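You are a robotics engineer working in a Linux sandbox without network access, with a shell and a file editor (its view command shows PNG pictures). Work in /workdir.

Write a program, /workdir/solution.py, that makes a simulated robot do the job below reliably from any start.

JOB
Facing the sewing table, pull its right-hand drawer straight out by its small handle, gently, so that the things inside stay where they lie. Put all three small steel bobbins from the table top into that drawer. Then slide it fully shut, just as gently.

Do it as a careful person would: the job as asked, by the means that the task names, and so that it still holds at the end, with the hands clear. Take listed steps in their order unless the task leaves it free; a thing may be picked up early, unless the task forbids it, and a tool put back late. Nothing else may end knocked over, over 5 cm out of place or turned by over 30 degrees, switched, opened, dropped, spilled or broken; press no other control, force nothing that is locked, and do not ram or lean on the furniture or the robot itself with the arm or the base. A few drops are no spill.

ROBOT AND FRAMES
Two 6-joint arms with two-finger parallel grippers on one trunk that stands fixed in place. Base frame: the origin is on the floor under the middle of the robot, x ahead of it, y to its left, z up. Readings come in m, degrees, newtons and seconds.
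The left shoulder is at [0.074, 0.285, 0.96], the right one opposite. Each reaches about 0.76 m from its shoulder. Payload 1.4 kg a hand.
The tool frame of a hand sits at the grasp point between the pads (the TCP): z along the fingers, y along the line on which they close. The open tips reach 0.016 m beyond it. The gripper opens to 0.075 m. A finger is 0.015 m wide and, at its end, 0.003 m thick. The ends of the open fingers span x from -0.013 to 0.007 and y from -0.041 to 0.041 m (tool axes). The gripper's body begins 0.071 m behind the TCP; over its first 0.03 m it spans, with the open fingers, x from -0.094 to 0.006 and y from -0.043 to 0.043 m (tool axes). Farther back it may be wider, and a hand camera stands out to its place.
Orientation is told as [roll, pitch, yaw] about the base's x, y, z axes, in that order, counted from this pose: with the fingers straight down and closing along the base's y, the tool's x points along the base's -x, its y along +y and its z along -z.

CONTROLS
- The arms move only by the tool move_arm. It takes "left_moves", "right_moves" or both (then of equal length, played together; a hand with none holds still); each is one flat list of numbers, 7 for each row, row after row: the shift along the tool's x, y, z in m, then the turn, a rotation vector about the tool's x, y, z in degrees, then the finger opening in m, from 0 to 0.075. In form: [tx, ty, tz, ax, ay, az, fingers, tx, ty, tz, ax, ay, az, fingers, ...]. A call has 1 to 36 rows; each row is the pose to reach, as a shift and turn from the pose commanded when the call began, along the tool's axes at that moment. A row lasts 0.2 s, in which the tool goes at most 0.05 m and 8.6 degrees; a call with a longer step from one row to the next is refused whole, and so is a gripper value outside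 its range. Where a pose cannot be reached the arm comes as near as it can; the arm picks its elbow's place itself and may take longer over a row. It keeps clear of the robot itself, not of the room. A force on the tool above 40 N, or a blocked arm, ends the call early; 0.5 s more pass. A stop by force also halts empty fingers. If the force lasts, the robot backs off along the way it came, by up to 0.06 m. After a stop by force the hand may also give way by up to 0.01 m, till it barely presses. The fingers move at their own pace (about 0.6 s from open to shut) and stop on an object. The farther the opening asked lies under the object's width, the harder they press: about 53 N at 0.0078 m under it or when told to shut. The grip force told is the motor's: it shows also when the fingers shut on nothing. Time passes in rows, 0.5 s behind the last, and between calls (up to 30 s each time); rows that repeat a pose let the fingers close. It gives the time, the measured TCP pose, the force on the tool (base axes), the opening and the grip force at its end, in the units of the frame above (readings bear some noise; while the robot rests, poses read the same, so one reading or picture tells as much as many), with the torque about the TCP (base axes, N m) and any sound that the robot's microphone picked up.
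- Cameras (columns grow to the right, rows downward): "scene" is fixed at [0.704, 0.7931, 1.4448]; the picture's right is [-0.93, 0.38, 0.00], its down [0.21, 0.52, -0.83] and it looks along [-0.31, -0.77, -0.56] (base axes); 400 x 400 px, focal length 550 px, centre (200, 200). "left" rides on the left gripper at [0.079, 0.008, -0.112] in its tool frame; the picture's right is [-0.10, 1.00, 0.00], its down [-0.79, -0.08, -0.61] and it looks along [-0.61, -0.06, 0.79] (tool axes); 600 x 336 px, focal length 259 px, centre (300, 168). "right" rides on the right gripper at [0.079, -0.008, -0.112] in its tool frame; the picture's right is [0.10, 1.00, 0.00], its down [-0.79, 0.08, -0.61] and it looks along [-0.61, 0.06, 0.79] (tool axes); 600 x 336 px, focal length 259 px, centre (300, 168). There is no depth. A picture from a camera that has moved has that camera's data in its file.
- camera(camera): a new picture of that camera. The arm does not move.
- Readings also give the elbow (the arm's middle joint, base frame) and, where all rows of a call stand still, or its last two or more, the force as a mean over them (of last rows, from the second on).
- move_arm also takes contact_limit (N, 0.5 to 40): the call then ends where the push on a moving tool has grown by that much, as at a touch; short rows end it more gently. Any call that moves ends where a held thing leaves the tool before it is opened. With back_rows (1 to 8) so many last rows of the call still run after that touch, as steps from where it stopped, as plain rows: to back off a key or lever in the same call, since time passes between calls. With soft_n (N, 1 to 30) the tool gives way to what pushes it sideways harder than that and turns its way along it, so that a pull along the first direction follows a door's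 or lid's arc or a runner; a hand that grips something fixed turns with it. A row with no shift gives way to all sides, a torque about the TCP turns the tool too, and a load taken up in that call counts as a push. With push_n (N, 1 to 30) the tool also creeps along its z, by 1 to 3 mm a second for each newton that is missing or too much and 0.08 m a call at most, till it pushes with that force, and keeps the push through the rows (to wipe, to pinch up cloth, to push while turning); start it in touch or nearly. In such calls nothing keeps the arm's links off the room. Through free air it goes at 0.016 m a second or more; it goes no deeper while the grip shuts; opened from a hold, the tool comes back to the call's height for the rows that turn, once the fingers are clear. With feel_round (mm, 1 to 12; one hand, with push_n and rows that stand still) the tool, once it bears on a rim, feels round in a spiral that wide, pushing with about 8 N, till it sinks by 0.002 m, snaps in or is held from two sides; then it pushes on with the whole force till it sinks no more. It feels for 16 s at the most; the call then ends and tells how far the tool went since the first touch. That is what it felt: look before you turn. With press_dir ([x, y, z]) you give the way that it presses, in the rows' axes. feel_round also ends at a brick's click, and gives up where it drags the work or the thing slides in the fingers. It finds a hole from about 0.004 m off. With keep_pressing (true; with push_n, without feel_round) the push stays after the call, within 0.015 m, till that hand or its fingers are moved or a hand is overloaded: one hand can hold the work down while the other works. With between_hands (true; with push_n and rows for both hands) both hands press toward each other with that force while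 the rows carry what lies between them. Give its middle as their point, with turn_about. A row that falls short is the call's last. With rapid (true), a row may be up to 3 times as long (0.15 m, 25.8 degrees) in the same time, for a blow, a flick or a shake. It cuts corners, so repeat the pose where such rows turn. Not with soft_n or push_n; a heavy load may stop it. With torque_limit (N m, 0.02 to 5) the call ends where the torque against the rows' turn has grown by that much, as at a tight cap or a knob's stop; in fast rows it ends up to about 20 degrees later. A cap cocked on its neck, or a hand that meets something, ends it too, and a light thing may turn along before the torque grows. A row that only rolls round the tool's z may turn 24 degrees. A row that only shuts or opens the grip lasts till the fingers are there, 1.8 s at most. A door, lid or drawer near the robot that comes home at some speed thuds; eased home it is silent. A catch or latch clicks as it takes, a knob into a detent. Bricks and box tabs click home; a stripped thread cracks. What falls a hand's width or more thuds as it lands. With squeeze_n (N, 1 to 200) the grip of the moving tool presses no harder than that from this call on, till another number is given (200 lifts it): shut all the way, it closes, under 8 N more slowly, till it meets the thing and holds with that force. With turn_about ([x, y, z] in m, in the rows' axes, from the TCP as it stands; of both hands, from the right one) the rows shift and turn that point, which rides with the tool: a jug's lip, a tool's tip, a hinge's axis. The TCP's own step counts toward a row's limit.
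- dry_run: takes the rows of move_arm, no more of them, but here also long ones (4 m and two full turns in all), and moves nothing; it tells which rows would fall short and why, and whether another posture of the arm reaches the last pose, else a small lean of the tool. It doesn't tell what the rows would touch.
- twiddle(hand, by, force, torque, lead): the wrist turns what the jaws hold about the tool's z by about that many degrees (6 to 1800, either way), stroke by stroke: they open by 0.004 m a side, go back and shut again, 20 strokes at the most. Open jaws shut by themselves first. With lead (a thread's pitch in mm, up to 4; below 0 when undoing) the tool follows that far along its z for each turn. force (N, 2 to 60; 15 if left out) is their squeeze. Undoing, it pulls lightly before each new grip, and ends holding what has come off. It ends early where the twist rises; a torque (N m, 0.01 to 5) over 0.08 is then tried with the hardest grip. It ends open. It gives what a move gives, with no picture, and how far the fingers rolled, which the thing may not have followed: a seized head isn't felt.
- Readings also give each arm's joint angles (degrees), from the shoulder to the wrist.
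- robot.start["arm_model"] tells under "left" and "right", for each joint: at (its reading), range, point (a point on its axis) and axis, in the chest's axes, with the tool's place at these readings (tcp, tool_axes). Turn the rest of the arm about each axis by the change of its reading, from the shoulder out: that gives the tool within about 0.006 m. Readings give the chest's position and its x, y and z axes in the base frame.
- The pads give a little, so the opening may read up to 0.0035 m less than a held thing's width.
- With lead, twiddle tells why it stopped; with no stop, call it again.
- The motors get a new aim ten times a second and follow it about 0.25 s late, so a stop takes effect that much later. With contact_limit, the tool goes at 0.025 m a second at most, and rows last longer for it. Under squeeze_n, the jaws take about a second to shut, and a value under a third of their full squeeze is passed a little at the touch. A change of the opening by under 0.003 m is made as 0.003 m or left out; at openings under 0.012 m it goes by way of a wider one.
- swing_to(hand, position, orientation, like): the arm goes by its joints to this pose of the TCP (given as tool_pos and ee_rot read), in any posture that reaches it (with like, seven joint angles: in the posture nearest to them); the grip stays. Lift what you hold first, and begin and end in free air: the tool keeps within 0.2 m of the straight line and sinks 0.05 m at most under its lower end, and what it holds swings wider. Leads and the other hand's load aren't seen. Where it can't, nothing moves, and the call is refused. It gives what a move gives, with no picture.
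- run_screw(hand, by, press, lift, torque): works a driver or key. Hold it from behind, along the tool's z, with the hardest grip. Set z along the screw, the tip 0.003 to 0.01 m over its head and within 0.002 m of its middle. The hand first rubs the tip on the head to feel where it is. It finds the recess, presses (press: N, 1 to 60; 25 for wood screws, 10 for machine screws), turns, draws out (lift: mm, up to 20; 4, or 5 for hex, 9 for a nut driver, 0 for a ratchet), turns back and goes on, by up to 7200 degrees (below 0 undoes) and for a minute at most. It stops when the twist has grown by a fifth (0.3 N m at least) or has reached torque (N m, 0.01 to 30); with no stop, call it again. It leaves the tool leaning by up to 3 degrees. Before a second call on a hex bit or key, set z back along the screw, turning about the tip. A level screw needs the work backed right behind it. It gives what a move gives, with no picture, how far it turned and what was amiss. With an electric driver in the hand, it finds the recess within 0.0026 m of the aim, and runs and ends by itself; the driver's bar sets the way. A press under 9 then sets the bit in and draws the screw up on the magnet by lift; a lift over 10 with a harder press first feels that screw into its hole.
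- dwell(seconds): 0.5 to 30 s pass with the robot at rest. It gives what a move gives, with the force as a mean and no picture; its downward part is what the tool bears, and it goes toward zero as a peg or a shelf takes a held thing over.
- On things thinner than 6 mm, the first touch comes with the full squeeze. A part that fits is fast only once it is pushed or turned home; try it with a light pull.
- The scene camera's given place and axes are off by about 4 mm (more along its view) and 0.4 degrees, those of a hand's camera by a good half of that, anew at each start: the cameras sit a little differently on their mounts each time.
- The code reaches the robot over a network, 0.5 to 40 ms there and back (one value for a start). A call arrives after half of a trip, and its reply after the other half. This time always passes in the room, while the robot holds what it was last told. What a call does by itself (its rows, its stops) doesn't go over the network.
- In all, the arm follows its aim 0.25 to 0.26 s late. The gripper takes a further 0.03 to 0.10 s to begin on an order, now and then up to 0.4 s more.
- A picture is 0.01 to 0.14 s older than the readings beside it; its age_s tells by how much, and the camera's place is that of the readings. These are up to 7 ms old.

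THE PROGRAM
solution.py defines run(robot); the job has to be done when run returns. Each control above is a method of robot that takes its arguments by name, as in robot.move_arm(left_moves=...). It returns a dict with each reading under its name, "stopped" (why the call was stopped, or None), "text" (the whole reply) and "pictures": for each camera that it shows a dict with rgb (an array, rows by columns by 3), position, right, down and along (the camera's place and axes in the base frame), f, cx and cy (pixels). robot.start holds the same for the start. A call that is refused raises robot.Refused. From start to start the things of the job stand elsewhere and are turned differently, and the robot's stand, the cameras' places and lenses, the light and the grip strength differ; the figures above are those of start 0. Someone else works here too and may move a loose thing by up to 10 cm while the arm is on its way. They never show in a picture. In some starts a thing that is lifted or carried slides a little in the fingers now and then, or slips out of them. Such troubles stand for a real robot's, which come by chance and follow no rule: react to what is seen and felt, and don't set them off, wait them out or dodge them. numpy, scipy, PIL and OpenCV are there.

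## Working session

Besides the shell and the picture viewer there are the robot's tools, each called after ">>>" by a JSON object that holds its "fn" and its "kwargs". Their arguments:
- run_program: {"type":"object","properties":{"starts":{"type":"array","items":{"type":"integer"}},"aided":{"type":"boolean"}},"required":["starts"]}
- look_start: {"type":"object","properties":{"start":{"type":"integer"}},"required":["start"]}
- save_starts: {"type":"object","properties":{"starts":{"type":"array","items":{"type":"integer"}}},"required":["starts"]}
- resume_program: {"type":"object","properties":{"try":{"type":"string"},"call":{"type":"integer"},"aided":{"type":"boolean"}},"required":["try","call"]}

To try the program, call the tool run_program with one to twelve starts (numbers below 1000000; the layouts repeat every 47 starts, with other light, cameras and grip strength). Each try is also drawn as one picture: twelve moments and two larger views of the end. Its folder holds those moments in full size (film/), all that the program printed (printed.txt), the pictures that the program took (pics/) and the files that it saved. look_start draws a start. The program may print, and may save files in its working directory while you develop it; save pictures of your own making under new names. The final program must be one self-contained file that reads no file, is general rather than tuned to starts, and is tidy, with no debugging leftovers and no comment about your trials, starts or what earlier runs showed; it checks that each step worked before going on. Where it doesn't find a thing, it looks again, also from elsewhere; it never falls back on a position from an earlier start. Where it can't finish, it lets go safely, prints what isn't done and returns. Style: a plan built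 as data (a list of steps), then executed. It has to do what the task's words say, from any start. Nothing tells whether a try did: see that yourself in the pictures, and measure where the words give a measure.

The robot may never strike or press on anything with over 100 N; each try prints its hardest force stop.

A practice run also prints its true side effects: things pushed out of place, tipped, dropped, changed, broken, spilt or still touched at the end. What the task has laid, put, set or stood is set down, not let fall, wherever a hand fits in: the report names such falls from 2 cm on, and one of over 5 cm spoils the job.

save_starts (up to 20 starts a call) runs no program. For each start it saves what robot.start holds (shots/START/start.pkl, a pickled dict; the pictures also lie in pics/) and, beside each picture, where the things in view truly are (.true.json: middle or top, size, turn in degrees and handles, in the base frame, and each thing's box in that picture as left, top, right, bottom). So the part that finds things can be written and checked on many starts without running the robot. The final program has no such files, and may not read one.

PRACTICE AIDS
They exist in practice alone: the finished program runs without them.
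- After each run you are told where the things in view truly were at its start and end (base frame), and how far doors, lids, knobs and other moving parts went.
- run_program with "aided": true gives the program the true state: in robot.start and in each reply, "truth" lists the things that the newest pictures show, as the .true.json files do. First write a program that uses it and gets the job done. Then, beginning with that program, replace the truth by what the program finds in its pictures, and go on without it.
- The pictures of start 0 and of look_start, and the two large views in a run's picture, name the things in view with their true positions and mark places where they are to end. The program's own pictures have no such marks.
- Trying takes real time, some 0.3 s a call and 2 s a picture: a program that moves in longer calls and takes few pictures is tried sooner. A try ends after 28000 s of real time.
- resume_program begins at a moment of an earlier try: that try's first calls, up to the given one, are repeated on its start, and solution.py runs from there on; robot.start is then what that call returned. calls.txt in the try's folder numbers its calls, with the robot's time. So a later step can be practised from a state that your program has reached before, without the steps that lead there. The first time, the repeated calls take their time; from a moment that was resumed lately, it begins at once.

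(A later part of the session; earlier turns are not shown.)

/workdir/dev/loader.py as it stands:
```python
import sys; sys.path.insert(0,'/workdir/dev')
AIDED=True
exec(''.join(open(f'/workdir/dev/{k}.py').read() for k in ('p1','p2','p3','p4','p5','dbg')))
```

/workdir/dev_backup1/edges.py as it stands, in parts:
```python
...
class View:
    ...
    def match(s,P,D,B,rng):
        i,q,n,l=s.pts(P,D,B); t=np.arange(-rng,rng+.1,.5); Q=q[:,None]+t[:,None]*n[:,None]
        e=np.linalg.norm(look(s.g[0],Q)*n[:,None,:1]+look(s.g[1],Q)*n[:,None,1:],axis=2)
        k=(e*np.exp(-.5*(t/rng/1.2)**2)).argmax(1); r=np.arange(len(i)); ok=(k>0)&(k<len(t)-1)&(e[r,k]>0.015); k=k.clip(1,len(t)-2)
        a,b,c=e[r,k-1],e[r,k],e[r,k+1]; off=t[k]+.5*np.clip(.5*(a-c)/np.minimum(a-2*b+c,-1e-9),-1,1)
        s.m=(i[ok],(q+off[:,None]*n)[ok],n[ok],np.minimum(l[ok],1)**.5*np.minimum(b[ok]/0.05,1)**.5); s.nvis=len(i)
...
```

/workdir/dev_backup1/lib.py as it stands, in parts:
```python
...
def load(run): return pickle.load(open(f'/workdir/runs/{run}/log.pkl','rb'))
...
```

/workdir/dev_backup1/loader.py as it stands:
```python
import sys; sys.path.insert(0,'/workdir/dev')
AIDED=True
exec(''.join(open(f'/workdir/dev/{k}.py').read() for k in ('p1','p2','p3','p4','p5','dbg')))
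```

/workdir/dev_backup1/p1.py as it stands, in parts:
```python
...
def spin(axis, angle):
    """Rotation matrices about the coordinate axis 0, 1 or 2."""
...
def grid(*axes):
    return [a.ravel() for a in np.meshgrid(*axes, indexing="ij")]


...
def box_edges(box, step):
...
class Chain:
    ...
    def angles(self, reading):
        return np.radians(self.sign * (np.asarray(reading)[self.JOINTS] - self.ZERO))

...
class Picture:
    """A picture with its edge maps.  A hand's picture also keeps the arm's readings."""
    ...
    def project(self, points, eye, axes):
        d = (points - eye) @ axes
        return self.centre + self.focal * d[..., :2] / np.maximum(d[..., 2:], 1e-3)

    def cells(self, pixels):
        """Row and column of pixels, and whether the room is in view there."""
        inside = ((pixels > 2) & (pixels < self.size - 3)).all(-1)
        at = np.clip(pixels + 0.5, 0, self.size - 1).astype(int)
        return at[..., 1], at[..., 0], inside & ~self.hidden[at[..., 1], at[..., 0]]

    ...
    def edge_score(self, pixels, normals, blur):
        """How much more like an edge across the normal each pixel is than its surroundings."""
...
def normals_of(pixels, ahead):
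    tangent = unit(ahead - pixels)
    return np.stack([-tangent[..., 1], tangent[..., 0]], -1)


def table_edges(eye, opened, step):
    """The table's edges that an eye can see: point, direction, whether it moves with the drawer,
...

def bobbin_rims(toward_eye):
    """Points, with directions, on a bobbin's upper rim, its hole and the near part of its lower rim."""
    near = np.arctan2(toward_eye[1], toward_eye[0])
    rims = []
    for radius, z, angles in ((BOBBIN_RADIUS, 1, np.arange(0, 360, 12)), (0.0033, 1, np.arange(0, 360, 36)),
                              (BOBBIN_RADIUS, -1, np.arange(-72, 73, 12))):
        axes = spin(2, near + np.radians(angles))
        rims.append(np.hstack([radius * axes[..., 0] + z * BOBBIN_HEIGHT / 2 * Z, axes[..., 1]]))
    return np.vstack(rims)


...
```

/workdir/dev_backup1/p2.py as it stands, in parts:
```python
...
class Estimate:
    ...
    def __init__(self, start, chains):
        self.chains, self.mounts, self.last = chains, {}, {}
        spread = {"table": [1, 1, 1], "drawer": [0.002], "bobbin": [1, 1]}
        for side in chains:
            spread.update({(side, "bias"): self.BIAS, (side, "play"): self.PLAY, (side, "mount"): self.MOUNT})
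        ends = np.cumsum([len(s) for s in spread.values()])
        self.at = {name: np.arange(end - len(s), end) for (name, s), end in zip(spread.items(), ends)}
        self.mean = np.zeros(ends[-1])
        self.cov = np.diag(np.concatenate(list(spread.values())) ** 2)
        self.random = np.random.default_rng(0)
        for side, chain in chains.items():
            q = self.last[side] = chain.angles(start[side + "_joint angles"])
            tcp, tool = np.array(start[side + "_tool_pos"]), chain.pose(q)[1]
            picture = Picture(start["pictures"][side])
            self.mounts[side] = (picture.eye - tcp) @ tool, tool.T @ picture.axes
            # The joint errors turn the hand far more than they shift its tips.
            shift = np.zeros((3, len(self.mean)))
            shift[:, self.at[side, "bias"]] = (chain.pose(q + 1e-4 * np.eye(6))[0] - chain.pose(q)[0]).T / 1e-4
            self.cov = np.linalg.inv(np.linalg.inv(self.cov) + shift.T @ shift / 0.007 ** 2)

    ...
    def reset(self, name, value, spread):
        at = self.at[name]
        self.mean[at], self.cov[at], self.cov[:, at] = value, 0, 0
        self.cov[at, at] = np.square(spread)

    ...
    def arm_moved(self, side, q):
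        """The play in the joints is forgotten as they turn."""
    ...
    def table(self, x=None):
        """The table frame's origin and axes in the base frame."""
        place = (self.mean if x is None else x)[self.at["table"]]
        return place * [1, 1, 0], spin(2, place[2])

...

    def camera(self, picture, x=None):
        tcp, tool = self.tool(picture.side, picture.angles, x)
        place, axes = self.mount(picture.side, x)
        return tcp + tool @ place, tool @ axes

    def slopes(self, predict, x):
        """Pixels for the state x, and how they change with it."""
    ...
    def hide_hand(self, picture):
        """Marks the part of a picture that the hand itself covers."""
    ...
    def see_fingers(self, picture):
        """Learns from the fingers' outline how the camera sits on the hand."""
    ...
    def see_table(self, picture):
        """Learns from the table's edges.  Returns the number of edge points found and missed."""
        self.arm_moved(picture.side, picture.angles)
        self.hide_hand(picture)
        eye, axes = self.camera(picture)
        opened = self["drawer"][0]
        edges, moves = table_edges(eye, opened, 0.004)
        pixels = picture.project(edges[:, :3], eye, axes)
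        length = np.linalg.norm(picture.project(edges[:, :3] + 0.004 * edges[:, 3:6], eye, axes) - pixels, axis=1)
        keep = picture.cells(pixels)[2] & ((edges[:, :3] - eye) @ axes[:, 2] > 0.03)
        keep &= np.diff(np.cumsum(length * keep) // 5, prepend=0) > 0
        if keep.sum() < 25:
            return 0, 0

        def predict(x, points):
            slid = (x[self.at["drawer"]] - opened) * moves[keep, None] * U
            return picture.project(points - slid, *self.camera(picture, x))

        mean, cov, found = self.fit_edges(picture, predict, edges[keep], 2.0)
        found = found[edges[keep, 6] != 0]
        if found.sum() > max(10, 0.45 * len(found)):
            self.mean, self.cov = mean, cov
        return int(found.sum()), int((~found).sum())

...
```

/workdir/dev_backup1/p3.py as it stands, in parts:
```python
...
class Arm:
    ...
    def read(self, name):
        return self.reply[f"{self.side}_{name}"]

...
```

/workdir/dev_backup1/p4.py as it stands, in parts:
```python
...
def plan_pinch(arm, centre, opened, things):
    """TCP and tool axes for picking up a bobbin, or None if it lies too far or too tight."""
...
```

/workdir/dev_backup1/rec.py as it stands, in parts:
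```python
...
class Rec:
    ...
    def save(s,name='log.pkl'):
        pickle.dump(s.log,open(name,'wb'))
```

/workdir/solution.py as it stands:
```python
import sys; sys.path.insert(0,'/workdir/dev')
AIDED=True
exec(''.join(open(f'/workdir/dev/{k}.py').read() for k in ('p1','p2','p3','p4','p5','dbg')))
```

```bash
cd /workdir/dev && python - <<'E'
import re
s=open('p1.py').read()
s=s.replace('''def bobbin_rims(toward_eye):''','''def table_places(picture, count):
    """The places (x, y and turn in the base frame) at which the table's edges fit a picture best."""
    xs, ys, turns = np.arange(0.45, 0.9, 0.01), np.arange(-0.35, 0.3, 0.01), np.radians(np.arange(-75, 16, 2))
    origins = np.column_stack([*grid(xs, ys), np.zeros(len(xs) * len(ys))])[:, None]
    scores = []
    for axes in spin(2, turns):
        edges = table_edges((picture.eye - origins.mean((0, 1))) @ axes, 0, 0.035)[0]
        pixels, ahead = (picture.project(origins + (edges[:, :3] + step * edges[:, 3:6]) @ axes.T, picture.eye, picture.axes)
                         for step in (0, 0.005))
        weight = np.minimum(np.linalg.norm(ahead - pixels, axis=-1), 5) * picture.cells(pixels)[2] * np.where(edges[:, 6], 1, 0.5)
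        scores.append((picture.edge_score(pixels, normals_of(pixels, ahead), 4) * weight).sum(1) / np.sqrt(weight.sum(1) + 30))
    scores = np.reshape(scores, (len(turns), len(xs), len(ys)))
    peaks = np.argwhere(scores == ndimage.maximum_filter(scores, 7))
    turn, x, y = peaks[np.argsort(-scores[tuple(peaks.T)])[:count]].T
    return np.column_stack([xs[x], ys[y], turns[turn]])


def bobbin_rims(toward_eye):''')
open('p1.py','w').write(s)
s=open('p2.py').read()
s=s.replace('''spread = {"table": [1, 1, 1], "drawer": [0.002], "bobbin": [1, 1]}''','''spread = {"table": [1, 1, 1], "drawer": [0.002], "bobbin": [1, 1], "scene": [0.005] * 3 + [0.007] * 3}''')
s=s.replace('''    def camera(self, picture, x=None):
        tcp, tool''','''    def camera(self, picture, x=None):
        """The true place and axes of a picture's camera in the table frame."""
        if picture.side is None:
            (origin, axes), error = self.table(x), (self.mean if x is None else x)[self.at["scene"]]
            return (picture.eye + error[:3] - origin) @ axes, axes.T @ Rotation.from_rotvec(error[3:]).as_matrix() @ picture.axes
        tcp, tool''')
s=s.replace('''        self.arm_moved(picture.side, picture.angles)
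        self.hide_hand(picture)
        eye''','''        if picture.side:
            self.arm_moved(picture.side, picture.angles)
            self.hide_hand(picture)
        eye''')
open('p2.py','w').write(s)
E
cat > t_find.py <<'E'
from lib import *
import time
def start_pictures(job,start):
    return [Picture(start['pictures'][s],s,a.angles,start[s+'_grip_width']) for s,a in job.arms.items()]
def trial(job,pictures,scene,H):
    e=job.estimate
    for p in pictures: e.hide_hand(p); e.see_fingers(p)
    res=[]
    for k,first in enumerate(pictures+[scene]):
        for place in table_places(first,2):
            g=copy.deepcopy(e); g.reset('table',place,[.04,.04,.07] if first.side else [.01,.01,.02])
            c=np.array([g.see_table(p) for p in sorted(pictures+[scene],key=lambda p:(p is not first,p.side!=first.side))])
            err=(g['table']-[H[0],H[1],-np.pi/4])*[1e3,1e3,57.3]
            res.append((k,*c.sum(0),c[:,0].sum()/c.sum(),*err))
    return np.array(res)
if __name__=='__main__':
    L=pickle.load(open('layouts.pkl','rb')); out={}
    for s in sys.argv[2:]:
        t=time.time()
        if s.isdigit():
            d=pickle.load(open(f'../shots/{s}/start.pkl','rb')); job=Job(types.SimpleNamespace(start=d)); H=L[int(s)][0]; pics=start_pictures(job,d)
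        else:
            log=load(s); d=log[0][2]; job=Job(types.SimpleNamespace(start=d)); H=L[int(s.split('start')[1])%47][0]
            pics=[Picture(log[i][2]['pictures'][sd],sd,job.arms[sd].chain.angles(log[i-1][2][sd+'_joint angles']),log[i-1][2][sd+'_grip_width']) for i,sd in ((2,'left'),(4,'left'),(6,'right'),(8,'right'))]
        r=trial(job,pics,Picture(d['pictures']['scene']),H); out[s]=r
        good=(np.abs(r[:,4:])<[20,20,2.5]).all(1); sc=r[:,1]-0.5*r[:,2]; b=sc.argmax()
        print(s,good.sum(),'/',len(r),'best',r[b,:3].astype(int),'%.2f'%r[b,3],r[b,4:].round(1),'bad best',r[~good][sc[~good].argmax(),1:].round(2) if (~good).any() else '','%.0fs'%(time.time()-t),flush=True)
    pickle.dump(out,open(sys.argv[1],'wb'))
E
export OMP_NUM_THREADS=1; (python t_find.py /tmp/r0.pkl 011_start47 011_start48 011_start62 016_start50 > /tmp/f0.txt & python t_find.py /tmp/r1.pkl 016_start57 016_start58 016_start64 016_start81 > /tmp/f1.txt; wait; cat /tmp/f0.txt /tmp/f1.txt)
```

```text
011_start47 8 / 10 best [  2 456 179] 0.72 [ 3.  -2.9  0.1] bad best [ 378.    281.      0.57 -127.58 -124.53    0.19] 29s
011_start48 7 / 10 best [  2 454 178] 0.72 [-1.6 -3.6 -0.1] bad best [391.   289.     0.57 -76.36 -81.66  -0.25] 30s
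011_start62 5 / 10 best [  4 505 104] 0.83 [ -3.6 -11.   -0.6] bad best [431.   141.     0.75 -78.99 -91.3   -0.54] 30s
016_start50 9 / 10 best [  4 428 129] 0.77 [ 1.4 -7.2 -0.1] bad best [ 324.    245.      0.57 -131.02 -133.58    0.2 ] 30s
016_start57 6 / 10 best [  2 406 161] 0.72 [-0.4 -4.6 -0.3] bad best [332.   262.     0.56 -61.98 -66.81   1.2 ] 30s
016_start58 5 / 10 best [  2 415 107] 0.80 [-1.7 -6.  -0.3] bad best [202.   143.     0.59 141.59  38.68  -1.66] 29s
016_start64 6 / 10 best [  2 433 138] 0.76 [-3.2 -2.7 -0. ] bad best [245.   217.     0.53  34.14 -62.91   0.35] 32s
016_start81 7 / 10 best [  2 428 166] 0.72 [-6.6 -5.4 -0.6] bad best [365.   267.     0.58 -83.63 -76.26  -0.92] 33s
```

```bash
cd /workdir/dev && export OMP_NUM_THREADS=1 OPENBLAS_NUM_THREADS=1; (python t_find.py /tmp/r0.pkl $(seq 0 2 46) > /tmp/f0.txt & python t_find.py /tmp/r1.pkl $(seq 1 2 46) > /tmp/f1.txt; wait; cat /tmp/f0.txt /tmp/f1.txt | sed 's/  */ /g' | cut -c1-75)
```

```text
0 5 / 6 best [ 1 228 107] 0.68 [-8.3 -2.7 -0.3] bad best [172. 188. 0.48 -3
2 3 / 6 best [ 1 248 155] 0.62 [-69.5 -53.2 0.1] bad best [248. 155. 0.62 -
4 3 / 6 best [ 2 160 62] 0.72 [ 0.7 -2.1 -0.1] bad best [143. 100. 0.59 19.
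6 3 / 6 best [ 1 174 76] 0.70 [ 3.3 0.9 -0.7] bad best [194. 201. 0.49 -69.
8 3 / 6 best [ 2 175 57] 0.75 [-0.3 -4. -0.1] bad best [ 175. 161. 0.52 8.8
10 3 / 6 best [ 0 175 69] 0.72 [ -0. -18. -0.3] bad best [171. 200. 0.46 -6
12 3 / 6 best [ 0 131 73] 0.64 [-5.2 -2.3 -0.2] bad best [ 142. 152. 0.48 -
14 5 / 6 best [ 0 226 97] 0.70 [1.5 0.6 0.6] bad best [168. 157. 0.52 -32.0
16 3 / 6 best [ 2 219 82] 0.73 [-1.8 -5.4 -0.1] bad best [ 126. 85. 0.6 -52
18 2 / 6 best [ 0 197 61] 0.76 [ 1.1 -2.9 -0.2] bad best [209. 176. 0.54 -5
20 3 / 6 best [ 0 253 88] 0.74 [-6.4 -6. -0.6] bad best [179. 88. 0.67 18.8
22 1 / 6 best [ 0 183 139] 0.57 [-2. -9.8 -1. ] bad best [190. 162. 0.54 -6
24 3 / 6 best [ 0 170 73] 0.70 [-2.8 4.5 0.2] bad best [200. 152. 0.57 -74.
26 3 / 6 best [ 1 235 111] 0.68 [-8.5 -1. 0.8] bad best [186. 153. 0.55 -29
28 2 / 6 best [ 0 231 89] 0.72 [ 0.1 -4.3 -0.3] bad best [195. 125. 0.61 -7
30 1 / 6 best [ 2 242 129] 0.65 [-7.2 -0.5 0.1] bad best [239. 140. 0.63 -2
32 3 / 6 best [ 2 204 66] 0.76 [ 1.4 -3.7 0.1] bad best [240. 163. 0.6 -65.
34 4 / 6 best [ 2 230 90] 0.72 [-1.2 -0.3 0.2] bad best [220. 159. 0.58 -85
36 2 / 6 best [ 2 248 71] 0.78 [ 0. -13.7 -0.6] bad best [212. 136. 0.61 -6
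38 2 / 6 best [ 1 256 98] 0.72 [-4.7 -8. -0.7] bad best [ 164. 140. 0.54 -1
40 2 / 6 best [ 0 224 59] 0.79 [ 1.1 -5.1 -0.4] bad best [212. 128. 0.62 -5
42 2 / 6 best [ 0 161 102] 0.61 [-0.7 0.4 0.2] bad best [ 142. 163. 0.47 99
44 2 / 6 best [ 2 229 59] 0.80 [-0.2 -5.3 -0.4] bad best [224. 137. 0.62 -6
46 0 / 6 best [ 1 191 148] 0.56 [ -36.6 -104.9 -2.1] bad best [ 191. 148. 0
1 4 / 6 best [ 0 200 61] 0.77 [-2.8 -4.2 -0.2] bad best [ 119. 107. 0.53 -2
3 3 / 6 best [ 1 189 114] 0.62 [-1.7 -2.8 0.8] bad best [189. 140. 0.57 -69
5 3 / 6 best [ 0 200 68] 0.75 [-0.6 -4.7 0.1] bad best [235. 143. 0.62 -69.
7 3 / 6 best [ 1 214 163] 0.57 [-9. -5.4 -0.3] bad best [ 178. 199. 0.47 -1
9 3 / 6 best [ 0 152 60] 0.72 [-2.4 -5.9 0.1] bad best [ 153. 93. 0.62 -161
11 3 / 6 best [ 0 166 37] 0.82 [ 0.7 -12.8 -0.4] bad best [195. 131. 0.6 -5
13 4 / 6 best [ 0 179 29] 0.86 [ -0.3 -10.9 0. ] bad best [ 154. 188. 0.45 
15 3 / 6 best [ 1 237 84] 0.74 [-1.2 -6. 0.2] bad best [167. 143. 0.54 -67.
17 2 / 6 best [ 0 157 46] 0.77 [ 1.5 -9.5 0. ] bad best [ 161. 134. 0.55 -1
19 2 / 6 best [ 1 234 83] 0.74 [ 1.3 -4. -0.4] bad best [229. 143. 0.62 -98
21 4 / 6 best [ 1 242 177] 0.58 [-5.5 -4.8 -0.5] bad best [ 198. 146. 0.58 
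23 2 / 6 best [ 2 164 68] 0.71 [ 1.4 -3.6 0.2] bad best [ 198. 148. 0.57 13
25 2 / 6 best [ 2 167 70] 0.70 [ 3.9 -3.1 0.2] bad best [ 157. 134. 0.54 -1
27 2 / 6 best [ 0 214 161] 0.57 [-2.8 -1.9 -0.4] bad best [179. 139. 0.56 -
29 3 / 6 best [ 0 179 99] 0.64 [-1.8 -2.1 -0.4] bad best [186. 144. 0.56 -6
31 4 / 6 best [ 1 242 82] 0.75 [ 1.9 -3.9 0.1] bad best [ 135. 96. 0.58 -16
33 0 / 6 best [ 1 222 159] 0.58 [-63.9 -45.1 3.4] bad best [222. 159. 0.58 
35 1 / 6 best [ 0 164 44] 0.79 [-0.8 -3. 0.3] bad best [164. 138. 0.54 -94.
37 2 / 6 best [ 2 159 74] 0.68 [ 1.3 0.4 -0.5] bad best [ 148. 127. 0.54 -1
39 3 / 6 best [ 0 170 32] 0.84 [-3.2 -1.3 0.4] bad best [ 180. 171. 0.51 -2
41 4 / 6 best [ 0 216 103] 0.68 [ 1.4 -13.2 0.2] bad best [144. 129. 0.53 5
43 2 / 6 best [ 0 191 71] 0.73 [-3.9 -4.4 -0.6] bad best [ 174. 137. 0.56 -
45 4 / 6 best [ 2 234 157] 0.60 [-60.6 -73. 0.6] bad best [234. 157. 0.6 -6
```

```bash
cd /workdir/dev && cat > t_draw.py <<'E'
from t_find import *
from PIL import Image
s=sys.argv[1]; L=pickle.load(open('layouts.pkl','rb'))
log=load(s); d=log[0][2]; job=Job(types.SimpleNamespace(start=d)); H=L[int(s.split('start')[1])%47][0]; e=job.estimate
pics=[Picture(log[i][2]['pictures'][sd],sd,job.arms[sd].chain.angles(log[i-1][2][sd+'_joint angles']),log[i-1][2][sd+'_grip_width']) for i,sd in ((2,'left'),(4,'left'),(6,'right'),(8,'right'))]
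for p in pics: e.hide_hand(p); e.see_fingers(p)
e.reset('table',[H[0],H[1],-np.pi/4],[.008,.008,.015]); ims=[]
for p in pics[:2]:
    print(e.see_table(p)); eye,axes=e.camera(p); im=cv2.resize(p.rgb.astype(np.uint8),None,fx=2,fy=2,interpolation=cv2.INTER_CUBIC)
    for b in (TOP,FRONT,LEFT_FRONT,LEG,LEG+[0,1.1,0]):
        for q in p.project(box_edges(b,0.015)[:,:3],eye,axes): cv2.circle(im,tuple(int(round(x*2+.5)) for x in q),1,(0,255,255),-1)
    ims.append(im[:440])
Image.fromarray(np.vstack(ims)).save('/tmp/a.png')
E
python t_draw.py 011_start62
```

```text
(99, 16)
(80, 9)
```

View /tmp/a.png

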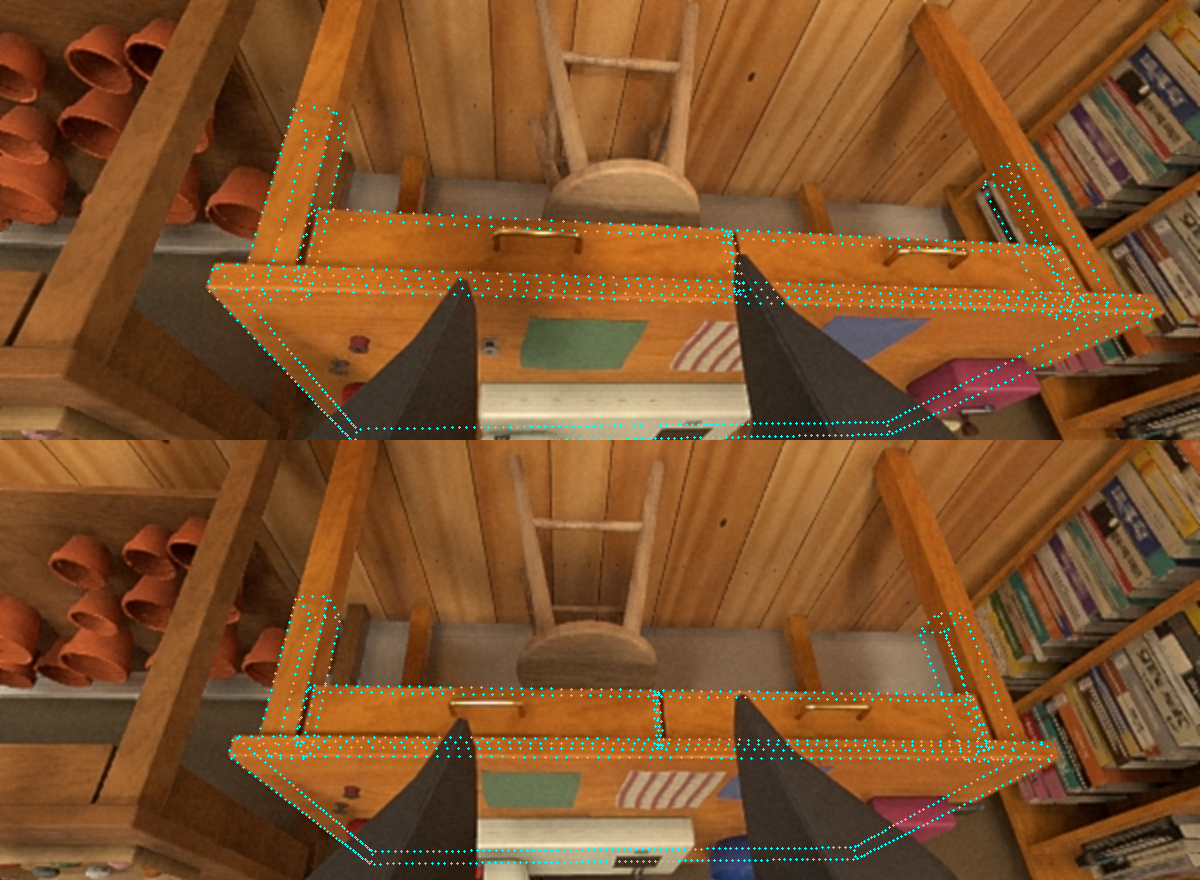

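```bash
cd /workdir/runs && for r in 016_start48 016_start58 016_start64; do echo == $r; tail -n 26 $r/trace.txt | sed 's/  */ /g' | cut -c1-190 | grep -v "slide\|grip"; done
```

```text
== 016_start48
#102 bear [1.7 0. 0. ] f [12.3 0. 0. ] at [ -4.5 -2.8 672.9] F [-16.9 -7.8 8.9] rot [-0.3 0.1 0.5]
#103 bear [1.7 0. 0. ] f [12.7 0. 0. ] at [ -2.2 -2.4 673.2] F [-11. -2.4 5.9] rot [-0.3 0.1 0.5]
#104 bear [1.7 0. 0. ] f [11.9 0. 0. ] at [ -0.5 -2.4 672.9] F [-16.2 -5.1 9.3] rot [-0.3 0.1 0.5]
#105 bear [1.7 0. 0. ] f [12. 0. 0.] at [ 2. -2.2 672.8] F [-16.3 -5.7 9.2] rot [-0.4 0.1 0.5]
#106 bear [1.7 0. 0. ] f [11. 0. 0.] at [ 3.6 -2.2 673.5] F [-17.2 -5.8 8.7] rot [-0.3 -0. 0.5]
#107 bear [1.7 0. 0. ] f [11.2 0. 0. ] at [ 4. -2.3 672.9] F [-21.5 -8.1 10.7] rot [-0.4 0.1 0.4]
#112 table left (76, 6) dr 1.6 place [706.1 76. -45.2]
#114 table left (60, 20) dr 1.7 place [706.2 76. -45.3]
#116 table left (48, 8) dr 1.9 place [706.4 75.7 -45.3]
#121 bear [1.7 0. 0. ] f [0. 0. 0.] at [ -1.7 -5.2 670.4] F [-11.2 -5.4 7.4] rot [-0.6 0.6 -0.3] stops so far: 1, the hardest at 40 N
#122 bear [1.7 0. 0. ] f [1. 0. 0.] at [ -1.7 -5.2 670.4] F [-11.3 -4.7 6.8] rot [-0.6 0.6 -0.3] stops so far: 1, the hardest at 40 N
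#123 bear [1.7 0. 0. ] f [2.9 0. 0. ] at [ -1.1 -5.1 671. ] F [-16.3 -6.2 9.1] rot [-0.6 0.5 -0.4] stops so far: 1, the hardest at 40 N
#124 bear [1.7 0. 0. ] f [4.2 0. 0. ] at [ -1.6 -5.4 669.9] F [-14. -5.2 8.2] rot [-0.7 0.6 -0.4] stops so far: 1, the hardest at 40 N
#128 table left (68, 15) dr 1.0 place [706.4 75.7 -45.3]
All steps are done.
== 016_start58
#99 bear [10. 0. 0.] f [13.9 0. 0. ] at [-214.4 -21.9 672. ] F [-14.5 -3.9 1.2] rot [-0.1 -0.2 0.6]
#100 bear [25. 0. 0.] f [14.3 0. 0. ] at [-188.7 -22. 672.3] F [-15. -1.7 -0.9] rot [ 0. -0.3 0.2]
#101 bear [62.5 0. 0. ] f [14.2 0. 0. ] at [-127.6 -21.9 671.6] F [-14.6 -14. 5.5] rot [-0.3 0. 0.5]
#102 bear [114.3 0. 0. ] f [14.5 0. 0. ] at [-13.7 -22.1 670.3] F [-14.9 -15.6 8. ] rot [-0.5 0.5 0.4]
#103 bear [5. 0. 0.] f [14.7 0. 0. ] at [ -8.3 -21.6 670.7] F [-15.2 -14.6 9.5] rot [-0.4 0.3 0.3]
#104 bear [5. 0. 0.] f [14.5 0. 0. ] at [ -2.8 -21.6 671. ] F [-14.9 -14.8 9.1] rot [-0.3 0.3 0.4]
#105 bear [5. 0. 0.] f [14.3 0. 0. ] at [ 2.3 -22. 670.2] F [-14.9 -15.8 10.3] rot [-0.5 0.4 0.2]
#106 bear [5. 0. 0.] f [14.3 0. 0. ] at [ 7.5 -21.7 670.3] F [-16.8 -17.5 10.8] rot [-0.3 0.3 0.1]
#111 table right (61, 10) dr 1.2 place [706.7 -66.2 -44.9]
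#113 table right (50, 20) dr 1.2 place [706.8 -66.2 -44.9]
#115 table right (58, 9) dr 1.3 place [706.8 -66.2 -45. ]
#119 bear [5. 0. 0.] f [0. 0. 0.] at [ 2. -23.8 669.3] F [ -7.1 -11.6 7.6] rot [-0.1 -0.3 -0. ] stops so far: 1, the hardest at 40 N
#120 bear [5. 0. 0.] f [2. 0. 0.] at [ 2.9 -24. 669.3] F [ -7.7 -10. 5.8] rot [-0.2 -0.3 0. ] stops so far: 1, the hardest at 40 N
#121 bear [5. 0. 0.] f [3.5 0. 0. ] at [ 2.9 -24.1 668.8] F [ -9.2 -12.4 8.8] rot [-0.2 -0.3 0. ] stops so far: 1, the hardest at 40 N
#125 table right (59, 11) dr 0.7 place [706.8 -66.2 -44.9]
All steps are done.
== 016_start64
#76 table right (56, 17) dr 239.1 place [706.5 -65.2 -44.8]
#78 table right (45, 21) dr 239.0 place [706.5 -65.2 -44.7]
#83 bear [5. 0. 0.] f [0. 0. 0.] at [-238.5 -20.8 674.5] F [-2. 5.5 -3.8] rot [-0.3 0.1 0.5]
#84 bear [12.5 0. 0. ] f [0.5 0. 0. ] at [-237.3 -21.4 673.3] F [-3.9 3.9 -4.2] rot [-0.2 0.3 0.9]
#85 bear [10. 0. 0.] f [2.9 0. 0. ] at [-236.7 -21. 673.6] F [-6.1 2.4 -2.2] rot [0.1 0.3 1.1]
#86 bear [10. 0. 0.] f [5. 0. 0.] at [-235.5 -21.3 673.4] F [-6.7 -4.1 0.3] rot [-0. 0.3 0.9]
#87 bear [10. 0. 0.] f [7. 0. 0.] at [-233.8 -21.2 673.7] F [-10.2 0.6 -2.2] rot [-0. 0.3 0.9]
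#88 bear [10. 0. 0.] f [8.8 0. 0. ] at [-227. -21.7 672.8] F [-9.5 -0.9 -0.6] rot [-0.1 0.2 0.7]
#89 bear [25. 0. 0.] f [9.5 0. 0. ] at [-202.6 -21.6 672.4] F [-8.6 2. -2.4] rot [-0.1 0.1 0.5]
#90 bear [62.5 0. 0. ] f [9.6 0. 0. ] at [-141.2 -21. 672.4] F [-8.4 -7.7 3.1] rot [-0.2 0.2 0.3]
#91 bear [126.7 0. 0. ] f [9.9 0. 0. ] at [-14.6 -20.6 671.7] F [-10.3 -11.3 7.6] rot [-0.3 0.6 0.3]
#92 bear [5. 0. 0.] f [10. 0. 0.] at [ -8.8 -20.6 671.8] F [-12.5 -16.6 9.1] rot [-0.3 0.5 -0. ]
#93 bear [5. 0. 0.] f [9.7 0. 0. ] at [ -3.2 -20.2 672.4] F [-10.9 -10.1 7.6] rot [-0.2 0.4 0.1]
#94 bear [5. 0. 0.] f [9.5 0. 0. ] at [ -0.5 -20.2 671.9] F [-10.7 -9.4 6.5] rot [-0.2 0.4 0.2]
#95 bear [5. 0. 0.] f [10.3 0. 0. ] at [ 5. -20.2 671.8] F [-11.6 -12.2 7.8] rot [-0.2 0.4 0.3]
#96 bear [5. 0. 0.] f [10.1 0. 0. ] at [ 6.8 -20.3 671.4] F [-15.5 -18.5 11.1] rot [-0.2 0.2 0.1]
#100 table right (61, 9) dr 0.3 place [706.8 -65. -44.7]
All steps are done.
```

```bash
cd /workdir/runs && for r in 012_start47 013_start47 014_start47 015_start47; do echo == $r; wc -l $r/printed.txt; diff <(cat $r/solution.py) ../dev/loader.py | head -60 | cut -c1-200; head -c 1500 $r/printed.txt; done; grep -h -i "thud\|sound" 016_*/trace.txt 011_*/trace.txt | cut -c1-220
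```

```text
== 012_start47
11 012_start47/printed.txt
2,12c2,3
< from lib import *
< def run(robot):
<     log=load('011_start47'); ch,cmd=commands(log,'left'); p,R=cmd[93]; T=spin(2,-np.pi/4)
<     p0=np.array(robot.start['left_tool_pos']); d=R.T@T[:,0]
<     def go(dist,n):
<         o=robot.move_arm(left_moves=[float(x) for k in range(n) for x in (*(d*dist*(k+1)/n),0,0,0,0)])
<         print(dist,n,(np.array(o['left_tool_pos'])-p0)@T*1e3,np.array(o['left_contact_force'])@T,o['stopped'],[l for l in o['text'].split('\n') if not l.startswith(('left','right','chest','time'))])
<     go(.012,20)
<     for i in range(4): go(.003,36)
<     for n in (12,6):
<         go(-.016,15); go(.008,10); go(.008,n)
---
> AIDED=True
> exec(''.join(open(f'/workdir/dev/{k}.py').read() for k in ('p1','p2','p3','p4','p5','dbg')))
0.012 20 [11.88 -0.    0.3 ] [-15.06  -2.05   7.9 ] None []
0.003 36 [14.42  0.28  0.3 ] [-13.44  -2.69   8.1 ] None []
0.003 36 [17.68  0.14  0.1 ] [-15.2   -2.19   8.2 ] None []
0.003 36 [19.66  1.27  0.5 ] [-18.88  -4.03   9.6 ] None []
0.003 36 [18.38  2.83  2.  ] [ 3.96 -0.14  0.7 ] stopped in row 32 (left hand): the force on the tool passed its limit at 40 N (the readings are from after the stop); the commanded pose is now the measured one ['stops so far: 1, the hardest at 40 N', 'stopped in row 32 (left hand): the force on the tool passed its limit at 40 N (the readings are from after the stop); the commanded pose is now the measured one']
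-0.016 15 [8.2  3.39 1.6 ] [19.37  5.37 -5.6 ] None ['stops so far: 1, the hardest at 40 N']
0.008 10 [9.26 2.9  0.4 ] [-10.32  -2.26   5.  ] None ['stops so far: 1, the hardest at 40 N']
0.008 12 [15.2   3.18  1.6 ] [-15.49  -3.75   8.1 ] None ['stops so far: 1, the hardest at 40 N']
-0.016 15 [7.5  2.69 1.2 ] [12.94  3.61 -1.8 ] None ['stops so far: 1, the hardest at 40 N']
0.008 10 [8.7  2.76 0.4 ] [-10.11  -2.33   4.3 ] None ['stops so far: 1, the hardest at 40 N']
0.008 6 [14.57  2.69  1.  ] [-17.47  -3.32   8.9 ] None ['stops so far: 1, the hardest at 40 N']
== 013_start47
7 013_start47/printed.txt
2,15c2,3
< from lib import *
< def run(robot):
<     log=load('011_start47'); ch,cmd=commands(log,'left'); p,R=cmd[93]; T=spin(2,-np.pi/4)
<     p0=np.array(robot.start['left_tool_pos']); d=R.T@T[:,0]
<     def go(dist,speed):
<         n=int(np.clip(round(abs(dist)/speed/.2),1,36))
<         o=robot.move_arm(left_moves=[float(x) for k in range(n) for x in (*(d*dist*(k+1)/n),0,0,0,0)])
<         go.last=(round(dist/n/.2*1e3,1),np.array(o['left_contact_force'])@T,[l[:20] for l in o['text'].split('\n') if not l.startswith(('left','right','chest','time'))])
<         return (np.array(o['left_tool_pos'])-p0)@T[:,0]
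<     x=0
<     for s in (.0008,.0012,.002,.003,.005,.008,.015):
<         x=go(.0135-x,.01) if s==.0008 else x
<         x=go(.0203-x,s); print(round(x*1e3,1),*go.last)
<         x=go(-.07,.04); x=go(.03,.03); x=go(.0135-x,.01)
---
> AIDED=True
> exec(''.join(open(f'/workdir/dev/{k}.py').read() for k in ('p1','p2','p3','p4','p5','dbg')))
19.8 1.1 [-20.58  -3.46   9.9 ] ['heard: thud']
19.7 1.2 [-22.84  -4.45  11.5 ] []
19.5 1.9 [-23.26  -4.17  12.7 ] []
19.5 2.9 [-22.13  -4.17  12.7 ] []
19.9 5.3 [-12.16  -0.99   6.5 ] ['heard: thud']
19.7 7.1 [-18.38  -2.4   10.  ] []
19.9 13.8 [-16.83  -2.83   8.  ] ['heard: thud']
== 014_start47
6 014_start47/printed.txt
2,20c2,3
< from lib import *
< def run(robot):
<     log=load('011_start47'); ch,cmd=commands(log,'left'); p,R=cmd[93]; T=spin(2,-np.pi/4)
<     p0=np.array(robot.start['left_tool_pos']); d=R.T@T[:,0]; rng=np.random.default_rng(0)
<     def go(dist,speed):
<         x=None; go.thud=False; N=int(max(1,round(abs(dist)/speed/.2)))
<         for f in range(0,N,36):
<             n=min(36,N-f)
<             o=robot.move_arm(left_moves=[float(x) for k in range(n) for x in (*(d*dist*(k+1)/N),0,0,0,0)]); go.thud|='thud' in o['text']
<         return (np.array(o['left_tool_pos'])-p0)@T[:,0]
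<     x=0; x=go(.0135,.01); xs=[]
<     for i in range(16): x=go(.00025,1); xs.append(x)
<     print(np.diff(xs)*1e3)
<     for s in (.0005,.001,.002,.0035,.006):
<         r=[]
<         for t in range(8):
<             x=go(-.06,.05); x=go(.025,.04); x=go(.017-rng.uniform(0,.003)-x,.01)
<             x=go(.0203-x,s); r.append('T' if go.thud else '.' if x>.0192 else '?')
<         print(s,''.join(r))
---
> AIDED=True
> exec(''.join(open(f'/workdir/dev/{k}.py').read() for k in ('p1','p2','p3','p4','p5','dbg')))
[0.64 1.41 0.   0.   0.07 0.   0.   0.   0.   0.99 0.   1.13 0.07 0.92 0.07]
0.0005 T.....T.
0.001 T.TTT...
0.002 .TT?.TT.
0.0035 TT..TTT.
0.006 T.....TT
== 015_start47
4 015_start47/printed.txt
2,19c2,3
< from lib import *
< def run(robot):
<     log=load('011_start47'); ch,cmd=commands(log,'left'); p,R=cmd[93]; T=spin(2,-np.pi/4)
<     p0=np.array(robot.start['left_tool_pos']); rng=np.random.default_rng(0); st=dict(R=R)
<     def go(dist,speed,turn=0):
<         go.thud=False; N=int(np.clip(round(abs(dist)/speed/.2),1,36)); R=st['R']; d=R.T@T[:,0]; w=R.T@T[:,1]*turn
<         o=robot.move_arm(left_moves=[float(x) for k in range(N) for x in (*(d*dist*(k+1)/N),*(w*(k+1)/N),0)]); go.thud='thud' in o['text']
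<         st['R']=R@Rotation.from_rotvec(w,degrees=True).as_matrix(); go.F=np.array(o['left_contact_force'])@T[:,0]; go.stop=o['stopped']
<         return (np.array(o['left_tool_pos'])-p0)@T[:,0]
<     x=go(.0135,.01)
<     for s,turn in ((.002,-3),(.002,-7),(.001,-7),(.004,-5)):
<         r=[]
<         for t in range(8):
<             x=go(-.06,.05,0); x=go(.025,.04,-turn/2); x=go(.015-rng.uniform(0,.003)-x,.01,-turn/2*0)
<             x=go(.0205-x,s,turn); r.append(('T' if go.thud else '.')+'%.1f/%.0f'%(x*1e3,go.F))
<             if go.stop: print('stop',r); return
<             x=go(-.003,.01,-turn/2)
<         print(s,turn,*r)
---
> AIDED=True
> exec(''.join(open(f'/workdir/dev/{k}.py').read() for k in ('p1','p2','p3','p4','p5','dbg')))
0.002 -3 .19.1/-12 .20.4/-15 T20.4/-14 .19.6/-7 .18.6/-13 T20.9/-14 .21.0/-17 .21.3/-14
0.002 -7 .20.6/-17 .21.6/-10 .21.8/-11 .21.2/-7 .20.9/-13 .23.5/3 .22.6/-7 .22.3/-4
0.001 -7 .22.7/-10 .23.2/-9 .23.1/-6 .21.9/-6 .23.7/-5 .22.1/-12 .22.8/-10 .23.8/-3
0.004 -5 .22.8/-12 .21.6/-12 .22.6/-8 .22.8/-18 .22.4/-13 .20.8/-20 .19.8/-10 .19.5/-6
note #105 heard: thud
#105 bear [2. 0. 0.] f [13.  0.  0.] at [  1.5   5.9 675.8] F [-20.2  -3.5  10.3] rot [-0.4  0.2  0.2] heard: thud
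note #102 heard: thud
#102 bear [6. 0. 0.] f [10.6  0.   0. ] at [  8.3  -4.7 667.3] F [-11.7  -9.8   8.1] rot [-0.3  0.2 -0.2] heard: thud
```

```bash
cd /workdir/dev && cat t_lag.py; grep -h "slide" ../runs/016_start{48,50,57,58,64}/trace.txt | sed 's/  */ /g' | awk -F'err' '{print $2}' | awk -F']' '{print $1}' | tr -d '[' | python -c "
import sys,numpy as np
e=np.array([list(map(float,l.split())) for l in sys.stdin]); print(len(e), e.mean(0), np.percentile(np.abs(e),[50,90,99],axis=0))"
```

```text
from lib import *
import glob,os
rows=[]
for run in sorted(glob.glob('/workdir/runs/016_*'))+sorted(glob.glob('/workdir/runs/011_*')):
    log=load(os.path.basename(run)); tr=open(run+'/trace.txt').read()
    free={int(l.split()[0][1:]) for l in tr.split('\n') if ' slide right' in l and l[0]=='#'}
    ch,cmd=commands(log,'right'); last=None
    for i,(n,k,o) in enumerate(log[:200]):
        if n!='move_arm' or 'right_moves' not in k: continue
        if o['stopped']: break
        q=ch.angles(o['right_joint angles']); qc=ch.solve(*cmd[i])[0]
        if last is not None and i in free:
            e,end,w,_,tcp,_=ch.links(q); r=lambda p:np.hypot(*(p-ch.base)[:2])
            rows.append([int(run.split('start')[1]),i,*np.degrees(qc-q),*np.degrees(q-last),r(w),r(w)-r(e),tcp[2]])
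        last=q
R=np.array(rows); np.save('/tmp/lag.npy',R); print(R.shape)
for j in range(6):
    out=[]
    for lo,hi in ((0.2,.35),(.35,.45),(.45,.52),(.52,.7)):
        m=(R[:,14]>lo)&(R[:,14]<=hi)&(R[:,16]>.785)
        s=[]
        for sg in (1,-1):
            x=R[m&(sg*R[:,8+j]>1.0),2+j]; s.append('%5.2f±%.2f'%(np.median(x),x.std()) if len(x)>2 else '    -     ')
        out.append(' '.join(s))
    print(j+1,' | '.join(out))
for r in R[(R[:,0]==81)&(R[:,1]>42)&(R[:,1]<62)]: print(r[1],r[2:8],r[8:14],r[14:])Traceback (most recent call last):
  File "<string>", line 3, in <module>
    e=np.array([list(map(float,l.split())) for l in sys.stdin]); print(len(e), e.mean(0), np.percentile(np.abs(e),[50,90,99],axis=0))
ValueError: setting an array element with a sequence. The requested array has an inhomogeneous shape after 1 dimensions. The detected shape was (225,) + inhomogeneous part.
```

```bash
cd /workdir/dev && python t_lag.py | head -7; python - <<'E'
import numpy as np,re,glob
e=[]
for f in glob.glob('/workdir/runs/016_*/trace.txt'):
    if '81' in f: continue
    for l in open(f):
        m=re.match(r'#\d+ slide right \[(.*?)\] err \[(.*?)\]',l)
        if m: e.append([float(x) for x in (m[1]+' '+m[2]).split()])
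e=np.array(e); print(len(e),e[:,3:].mean(0),np.percentile(np.abs(e[:,3:]),[50,90,99],axis=0))
m=(e[:,2]>750)&(e[:,2]<772); print(e[m])
E
```

```text
(402, 17)
1     -      -0.25±0.12 |  0.28±0.12 -0.24±0.08 |  0.23±0.11 -0.26±0.06 |  0.21±0.07 -0.25±0.11
2     -      -0.54±0.22 |  0.57±0.25 -0.82±0.16 |  0.70±0.29 -1.02±0.17 |  0.84±0.65 -1.07±0.30
3  0.19±0.39     -      |  0.17±0.23 -0.27±0.36 |  0.28±0.40 -0.41±0.33 |  0.19±0.61 -0.53±1.23
4  0.24±0.22     -      |  0.29±0.27 -0.38±0.30 |  0.28±0.30 -0.30±0.38 |  0.41±0.92 -0.30±0.42
5  0.28±0.10     -      |  0.26±0.11 -0.39±0.15 |  0.30±0.17 -0.22±0.17 |  0.25±0.14 -0.36±0.15
6  0.30±0.23 -0.27±0.09 |  0.40±0.14 -0.34±0.12 |  0.32±0.13 -0.16±0.16 |  0.36±0.13 -0.33±0.18
188 [0.06542553 0.59840426 0.83085106] [[0.8   1.15  2.2  ]
 [2.4   4.1   5.86 ]
 [3.813 6.552 8.643]]
[[ 9.770e+01 -2.497e+02  7.687e+02 -6.000e-01 -1.100e+00 -9.000e-01]
 [ 2.129e+02 -2.485e+02  7.691e+02 -8.000e-01 -4.000e-01 -2.000e-01]
 [ 2.946e+02 -1.564e+02  7.676e+02  1.700e+00  1.100e+00  4.400e+00]
 [ 2.946e+02 -1.564e+02  7.676e+02  2.200e+00 -4.000e-01  2.500e+00]
 [ 1.226e+02 -3.245e+02  7.688e+02  1.400e+00  1.100e+00 -1.300e+00]
 [ 1.226e+02 -3.245e+02  7.688e+02 -6.000e-01  6.000e-01 -1.000e-01]
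 [ 6.250e+01 -2.453e+02  7.688e+02 -3.000e-01  2.400e+00  4.100e+00]
 [ 6.250e+01 -2.453e+02  7.688e+02  1.800e+00  2.400e+00  6.700e+00]
 [ 1.435e+02 -1.038e+02  7.676e+02  1.400e+00  3.700e+00  9.700e+00]
 [ 1.435e+02 -1.038e+02  7.676e+02  1.400e+00  1.100e+00  0.000e+00]
 [ 2.660e+01 -2.193e+02  7.688e+02 -1.100e+00 -1.000e+00  4.000e+00]
 [ 2.660e+01 -2.193e+02  7.688e+02 -2.000e+00 -0.000e+00  4.300e+00]
 [ 6.570e+01 -2.264e+02  7.687e+02 -1.500e+00 -5.000e-01  1.900e+00]
 [ 6.570e+01 -2.264e+02  7.687e+02 -7.000e-01  2.000e-01  2.400e+00]
 [ 3.780e+01 -1.638e+02  7.687e+02 -6.000e-01 -1.100e+00  2.200e+00]
 [ 3.780e+01 -1.638e+02  7.687e+02 -1.400e+00  3.000e-01  2.300e+00]
 [ 1.600e+01 -3.085e+02  7.688e+02  6.000e-01  9.000e-01  4.000e-01]
 [ 6.000e+01 -2.964e+02  7.687e+02  2.000e-01  1.800e+00  1.700e+00]
 [ 6.000e+01 -2.964e+02  7.687e+02  1.200e+00  1.800e+00  3.100e+00]
 [ 1.313e+02 -2.852e+02  7.690e+02  3.900e+00  3.200e+00  7.800e+00]
 [ 1.313e+02 -2.852e+02  7.690e+02 -1.400e+00  3.300e+00  1.400e+00]
 [ 2.230e+02 -2.687e+02  7.687e+02 -1.000e-01  2.000e-01  2.500e+00]
 [ 2.230e+02 -2.687e+02  7.687e+02 -4.000e-01  6.000e-01  1.900e+00]
 [ 1.569e+02 -2.073e+02  7.685e+02  1.000e+00 -1.000e-01  6.000e-01]
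 [ 2.051e+02 -2.428e+02  7.687e+02 -1.100e+00 -2.000e-01  7.000e-01]]
```

```bash
cd /workdir/dev && cat t_plan.py | head -40; python - <<'E'
from lib import *
L=pickle.load(open('layouts.pkl','rb'))
for s in range(47):
    d=pickle.load(open(f'../shots/{s}/start.pkl','rb')); job=Job(types.SimpleNamespace(start=d)); H,bs=L[s]
    job.estimate.reset('table',[H[0],H[1],-np.pi/4],[.008,.008,.015]); o,ax=job.estimate.table(); sh=(job.picker.chain.base-o)@ax
    if s==0: print(np.degrees(job.picker.chain.limits))
    for b in bs:
        c=np.append(b,.757); r=np.hypot(*(c-sh)[:2])
        if r>0.6:
            p=plan_pinch(job.picker,c,.25,[]); print(s,len(bs),(b*1e3).round(),'r %.3f'%r,'sh',(sh*1e3).round(),None if p is None else 'dip %.0f'%np.degrees(np.arcsin(-p[1][2,2])))
E
```

```text
import sys,time,pickle; sys.path.insert(0,'dev')
exec(''.join(open(f'/workdir/dev/p{k}.py').read() for k in (1,2,3,4)))
np.set_printoptions(precision=0,suppress=True,linewidth=150)
class R: pass
r=R(); d=r.start=pickle.load(open(f'shots/0/start.pkl','rb'))
L=pickle.load(open('dev/layouts.pkl','rb'))
CU=np.array([[0.25,-0.268,0.75],[0.313,-0.206,0.79]]); OP=PULL
def hd(t): return f'h{np.degrees(np.arctan2(-t[0,1],t[1,1])):.0f} d{np.degrees(np.arcsin(-t[2,2])):.0f}'
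def g(arm,p,t,op,bx,fa): return ' g%.0f/%.0f'%tuple(1e3*np.array(arm.gaps(arm.solve(p,t)[0],op,bx,fa)))
for s in map(int,sys.argv[1:]):
    H,B=L[s]; t0=time.time()
    ch={k:Chain(d,k) for k in ('left','right')}; e=Estimate(d,ch); e.reset('table',[H[0],H[1],-np.pi/4],[.01,.01,.01]); arm=Arm(r,'right',e)
    B=[np.r_[b,0.757] for b in B]; B.sort(key=lambda b:arm.chain.solve(b@e.table()[1].T+e.table()[0],aim(0,90))[1],reverse=True)
    out=[str([round(float((plan_handle(Arm(r,k,e),OP) or [0])[0]),2) for k in ch])]; st=[]
    for i,b in enumerate(B):
        th=[CU]+[bobbin_box(o) for o in B[i+1:]]
        P=plan_pinch(arm,b,OP,th)
        while P is None:
            p,t,sh=plan_drag(arm,b,OP,th); out.append(f'DRAG {hd(t)} roll{np.degrees(np.arcsin(t[2,1])):.0f} {sh[:2]*1e3} sp{arm.chain.solve(*arm.chain.pose(arm.solve(p,t)[0]))[1]*1e3:.0f}'+g(arm,p,t,0,furniture(OP)+th,th)); b=b+sh; P=plan_pinch(arm,b,OP,th)
        p,t=P; held=(b-p)@t
        p2,t2=plan_set_down(arm,held,np.degrees(np.arcsin(-t[2,2])),OP,st); st.append(p2+t2@held)
        out.append(f'| {hd(t)} -> {hd(t2)} {st[-1][:2]*1e3}'+g(arm,p2,t2,0.04,furniture(OP),None))
    print(s,*out,f'{time.time()-t0:.1f}s')
[[-148.  -88.  -88. -178.  -88. -118.]
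 [ 173.  118.   85.   -2.   88.  118.]]
1 3 [ 232. -264.] r 0.629 sh [-194. -727.  960.] dip 54
1 3 [ 269. -184.] r 0.713 sh [-194. -727.  960.] None
1 3 [ 163. -202.] r 0.635 sh [-194. -727.  960.] dip 51
4 3 [ 33. -54.] r 0.636 sh [-244. -627.  960.] dip 51
5 3 [ 179. -134.] r 0.618 sh [-193. -627.  960.] dip 57
6 3 [ 202. -146.] r 0.623 sh [-193. -627.  960.] dip 54
7 3 [ 64. -38.] r 0.620 sh [-243. -577.  960.] dip 54
9 3 [141. -38.] r 0.662 sh [-243. -577.  960.] dip 45
10 3 [ 303. -152.] r 0.692 sh [-243. -577.  960.] None
12 3 [183. -80.] r 0.655 sh [-243. -577.  960.] dip 48
13 3 [117. -91.] r 0.676 sh [-294. -627.  960.] dip 42
13 3 [ 159. -158.] r 0.652 sh [-294. -627.  960.] dip 48
14 3 [227. -64.] r 0.660 sh [-243. -528.  960.] dip 42
15 3 [127. -57.] r 0.630 sh [-294. -527.  960.] dip 54
16 3 [136. -43.] r 0.671 sh [-193. -627.  960.] dip 45
16 3 [ 267. -136.] r 0.672 sh [-193. -627.  960.] dip 42
17 3 [ 147. -106.] r 0.682 sh [-294. -627.  960.] dip 42
18 3 [ 225. -124.] r 0.654 sh [-193. -627.  960.] dip 48
20 3 [ 279. -152.] r 0.674 sh [-243. -577.  960.] dip 42
21 3 [159. -56.] r 0.658 sh [-243. -577.  960.] dip 45
22 3 [132. -45.] r 0.667 sh [-193. -627.  960.] dip 45
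23 3 [ 322. -150.] r 0.703 sh [-193. -627.  960.] None
25 3 [ 278. -112.] r 0.698 sh [-193. -627.  960.] None
25 3 [ 66. -65.] r 0.619 sh [-193. -627.  960.] dip 54
26 3 [115. -50.] r 0.628 sh [-294. -527.  960.] dip 54
26 3 [192. -65.] r 0.670 sh [-294. -527.  960.] dip 45
26 3 [ 202. -129.] r 0.636 sh [-294. -527.  960.] dip 51
29 3 [ 253. -112.] r 0.680 sh [-243. -577.  960.] dip 42
30 3 [ 264. -109.] r 0.691 sh [-193. -627.  960.] None
30 3 [ 159. -139.] r 0.602 sh [-193. -627.  960.] dip 60
30 3 [ 207. -142.] r 0.629 sh [-193. -627.  960.] dip 54
31 3 [194. -60.] r 0.675 sh [-294. -527.  960.] dip 42
34 3 [ 279. -176.] r 0.653 sh [-193. -627.  960.] dip 48
34 3 [ 322. -108.] r 0.731 sh [-193. -627.  960.] None
35 3 [117. -48.] r 0.640 sh [-243. -577.  960.] dip 51
36 3 [112. -46.] r 0.657 sh [-193. -627.  960.] dip 45
37 3 [ 92. -68.] r 0.609 sh [-243. -577.  960.] dip 57
39 3 [ 190. -205.] r 0.605 sh [-244. -627.  960.] dip 60
40 3 [ 335. -164.] r 0.711 sh [-243. -577.  960.] None
40 3 [166. -69.] r 0.653 sh [-243. -577.  960.] dip 48
41 3 [144. -75.] r 0.666 sh [-293. -578.  960.] dip 45
43 3 [107. -40.] r 0.641 sh [-243. -577.  960.] dip 51
44 3 [107. -76.] r 0.654 sh [-244. -627.  960.] dip 48
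44 3 [ 53. -78.] r 0.624 sh [-244. -627.  960.] dip 54
```

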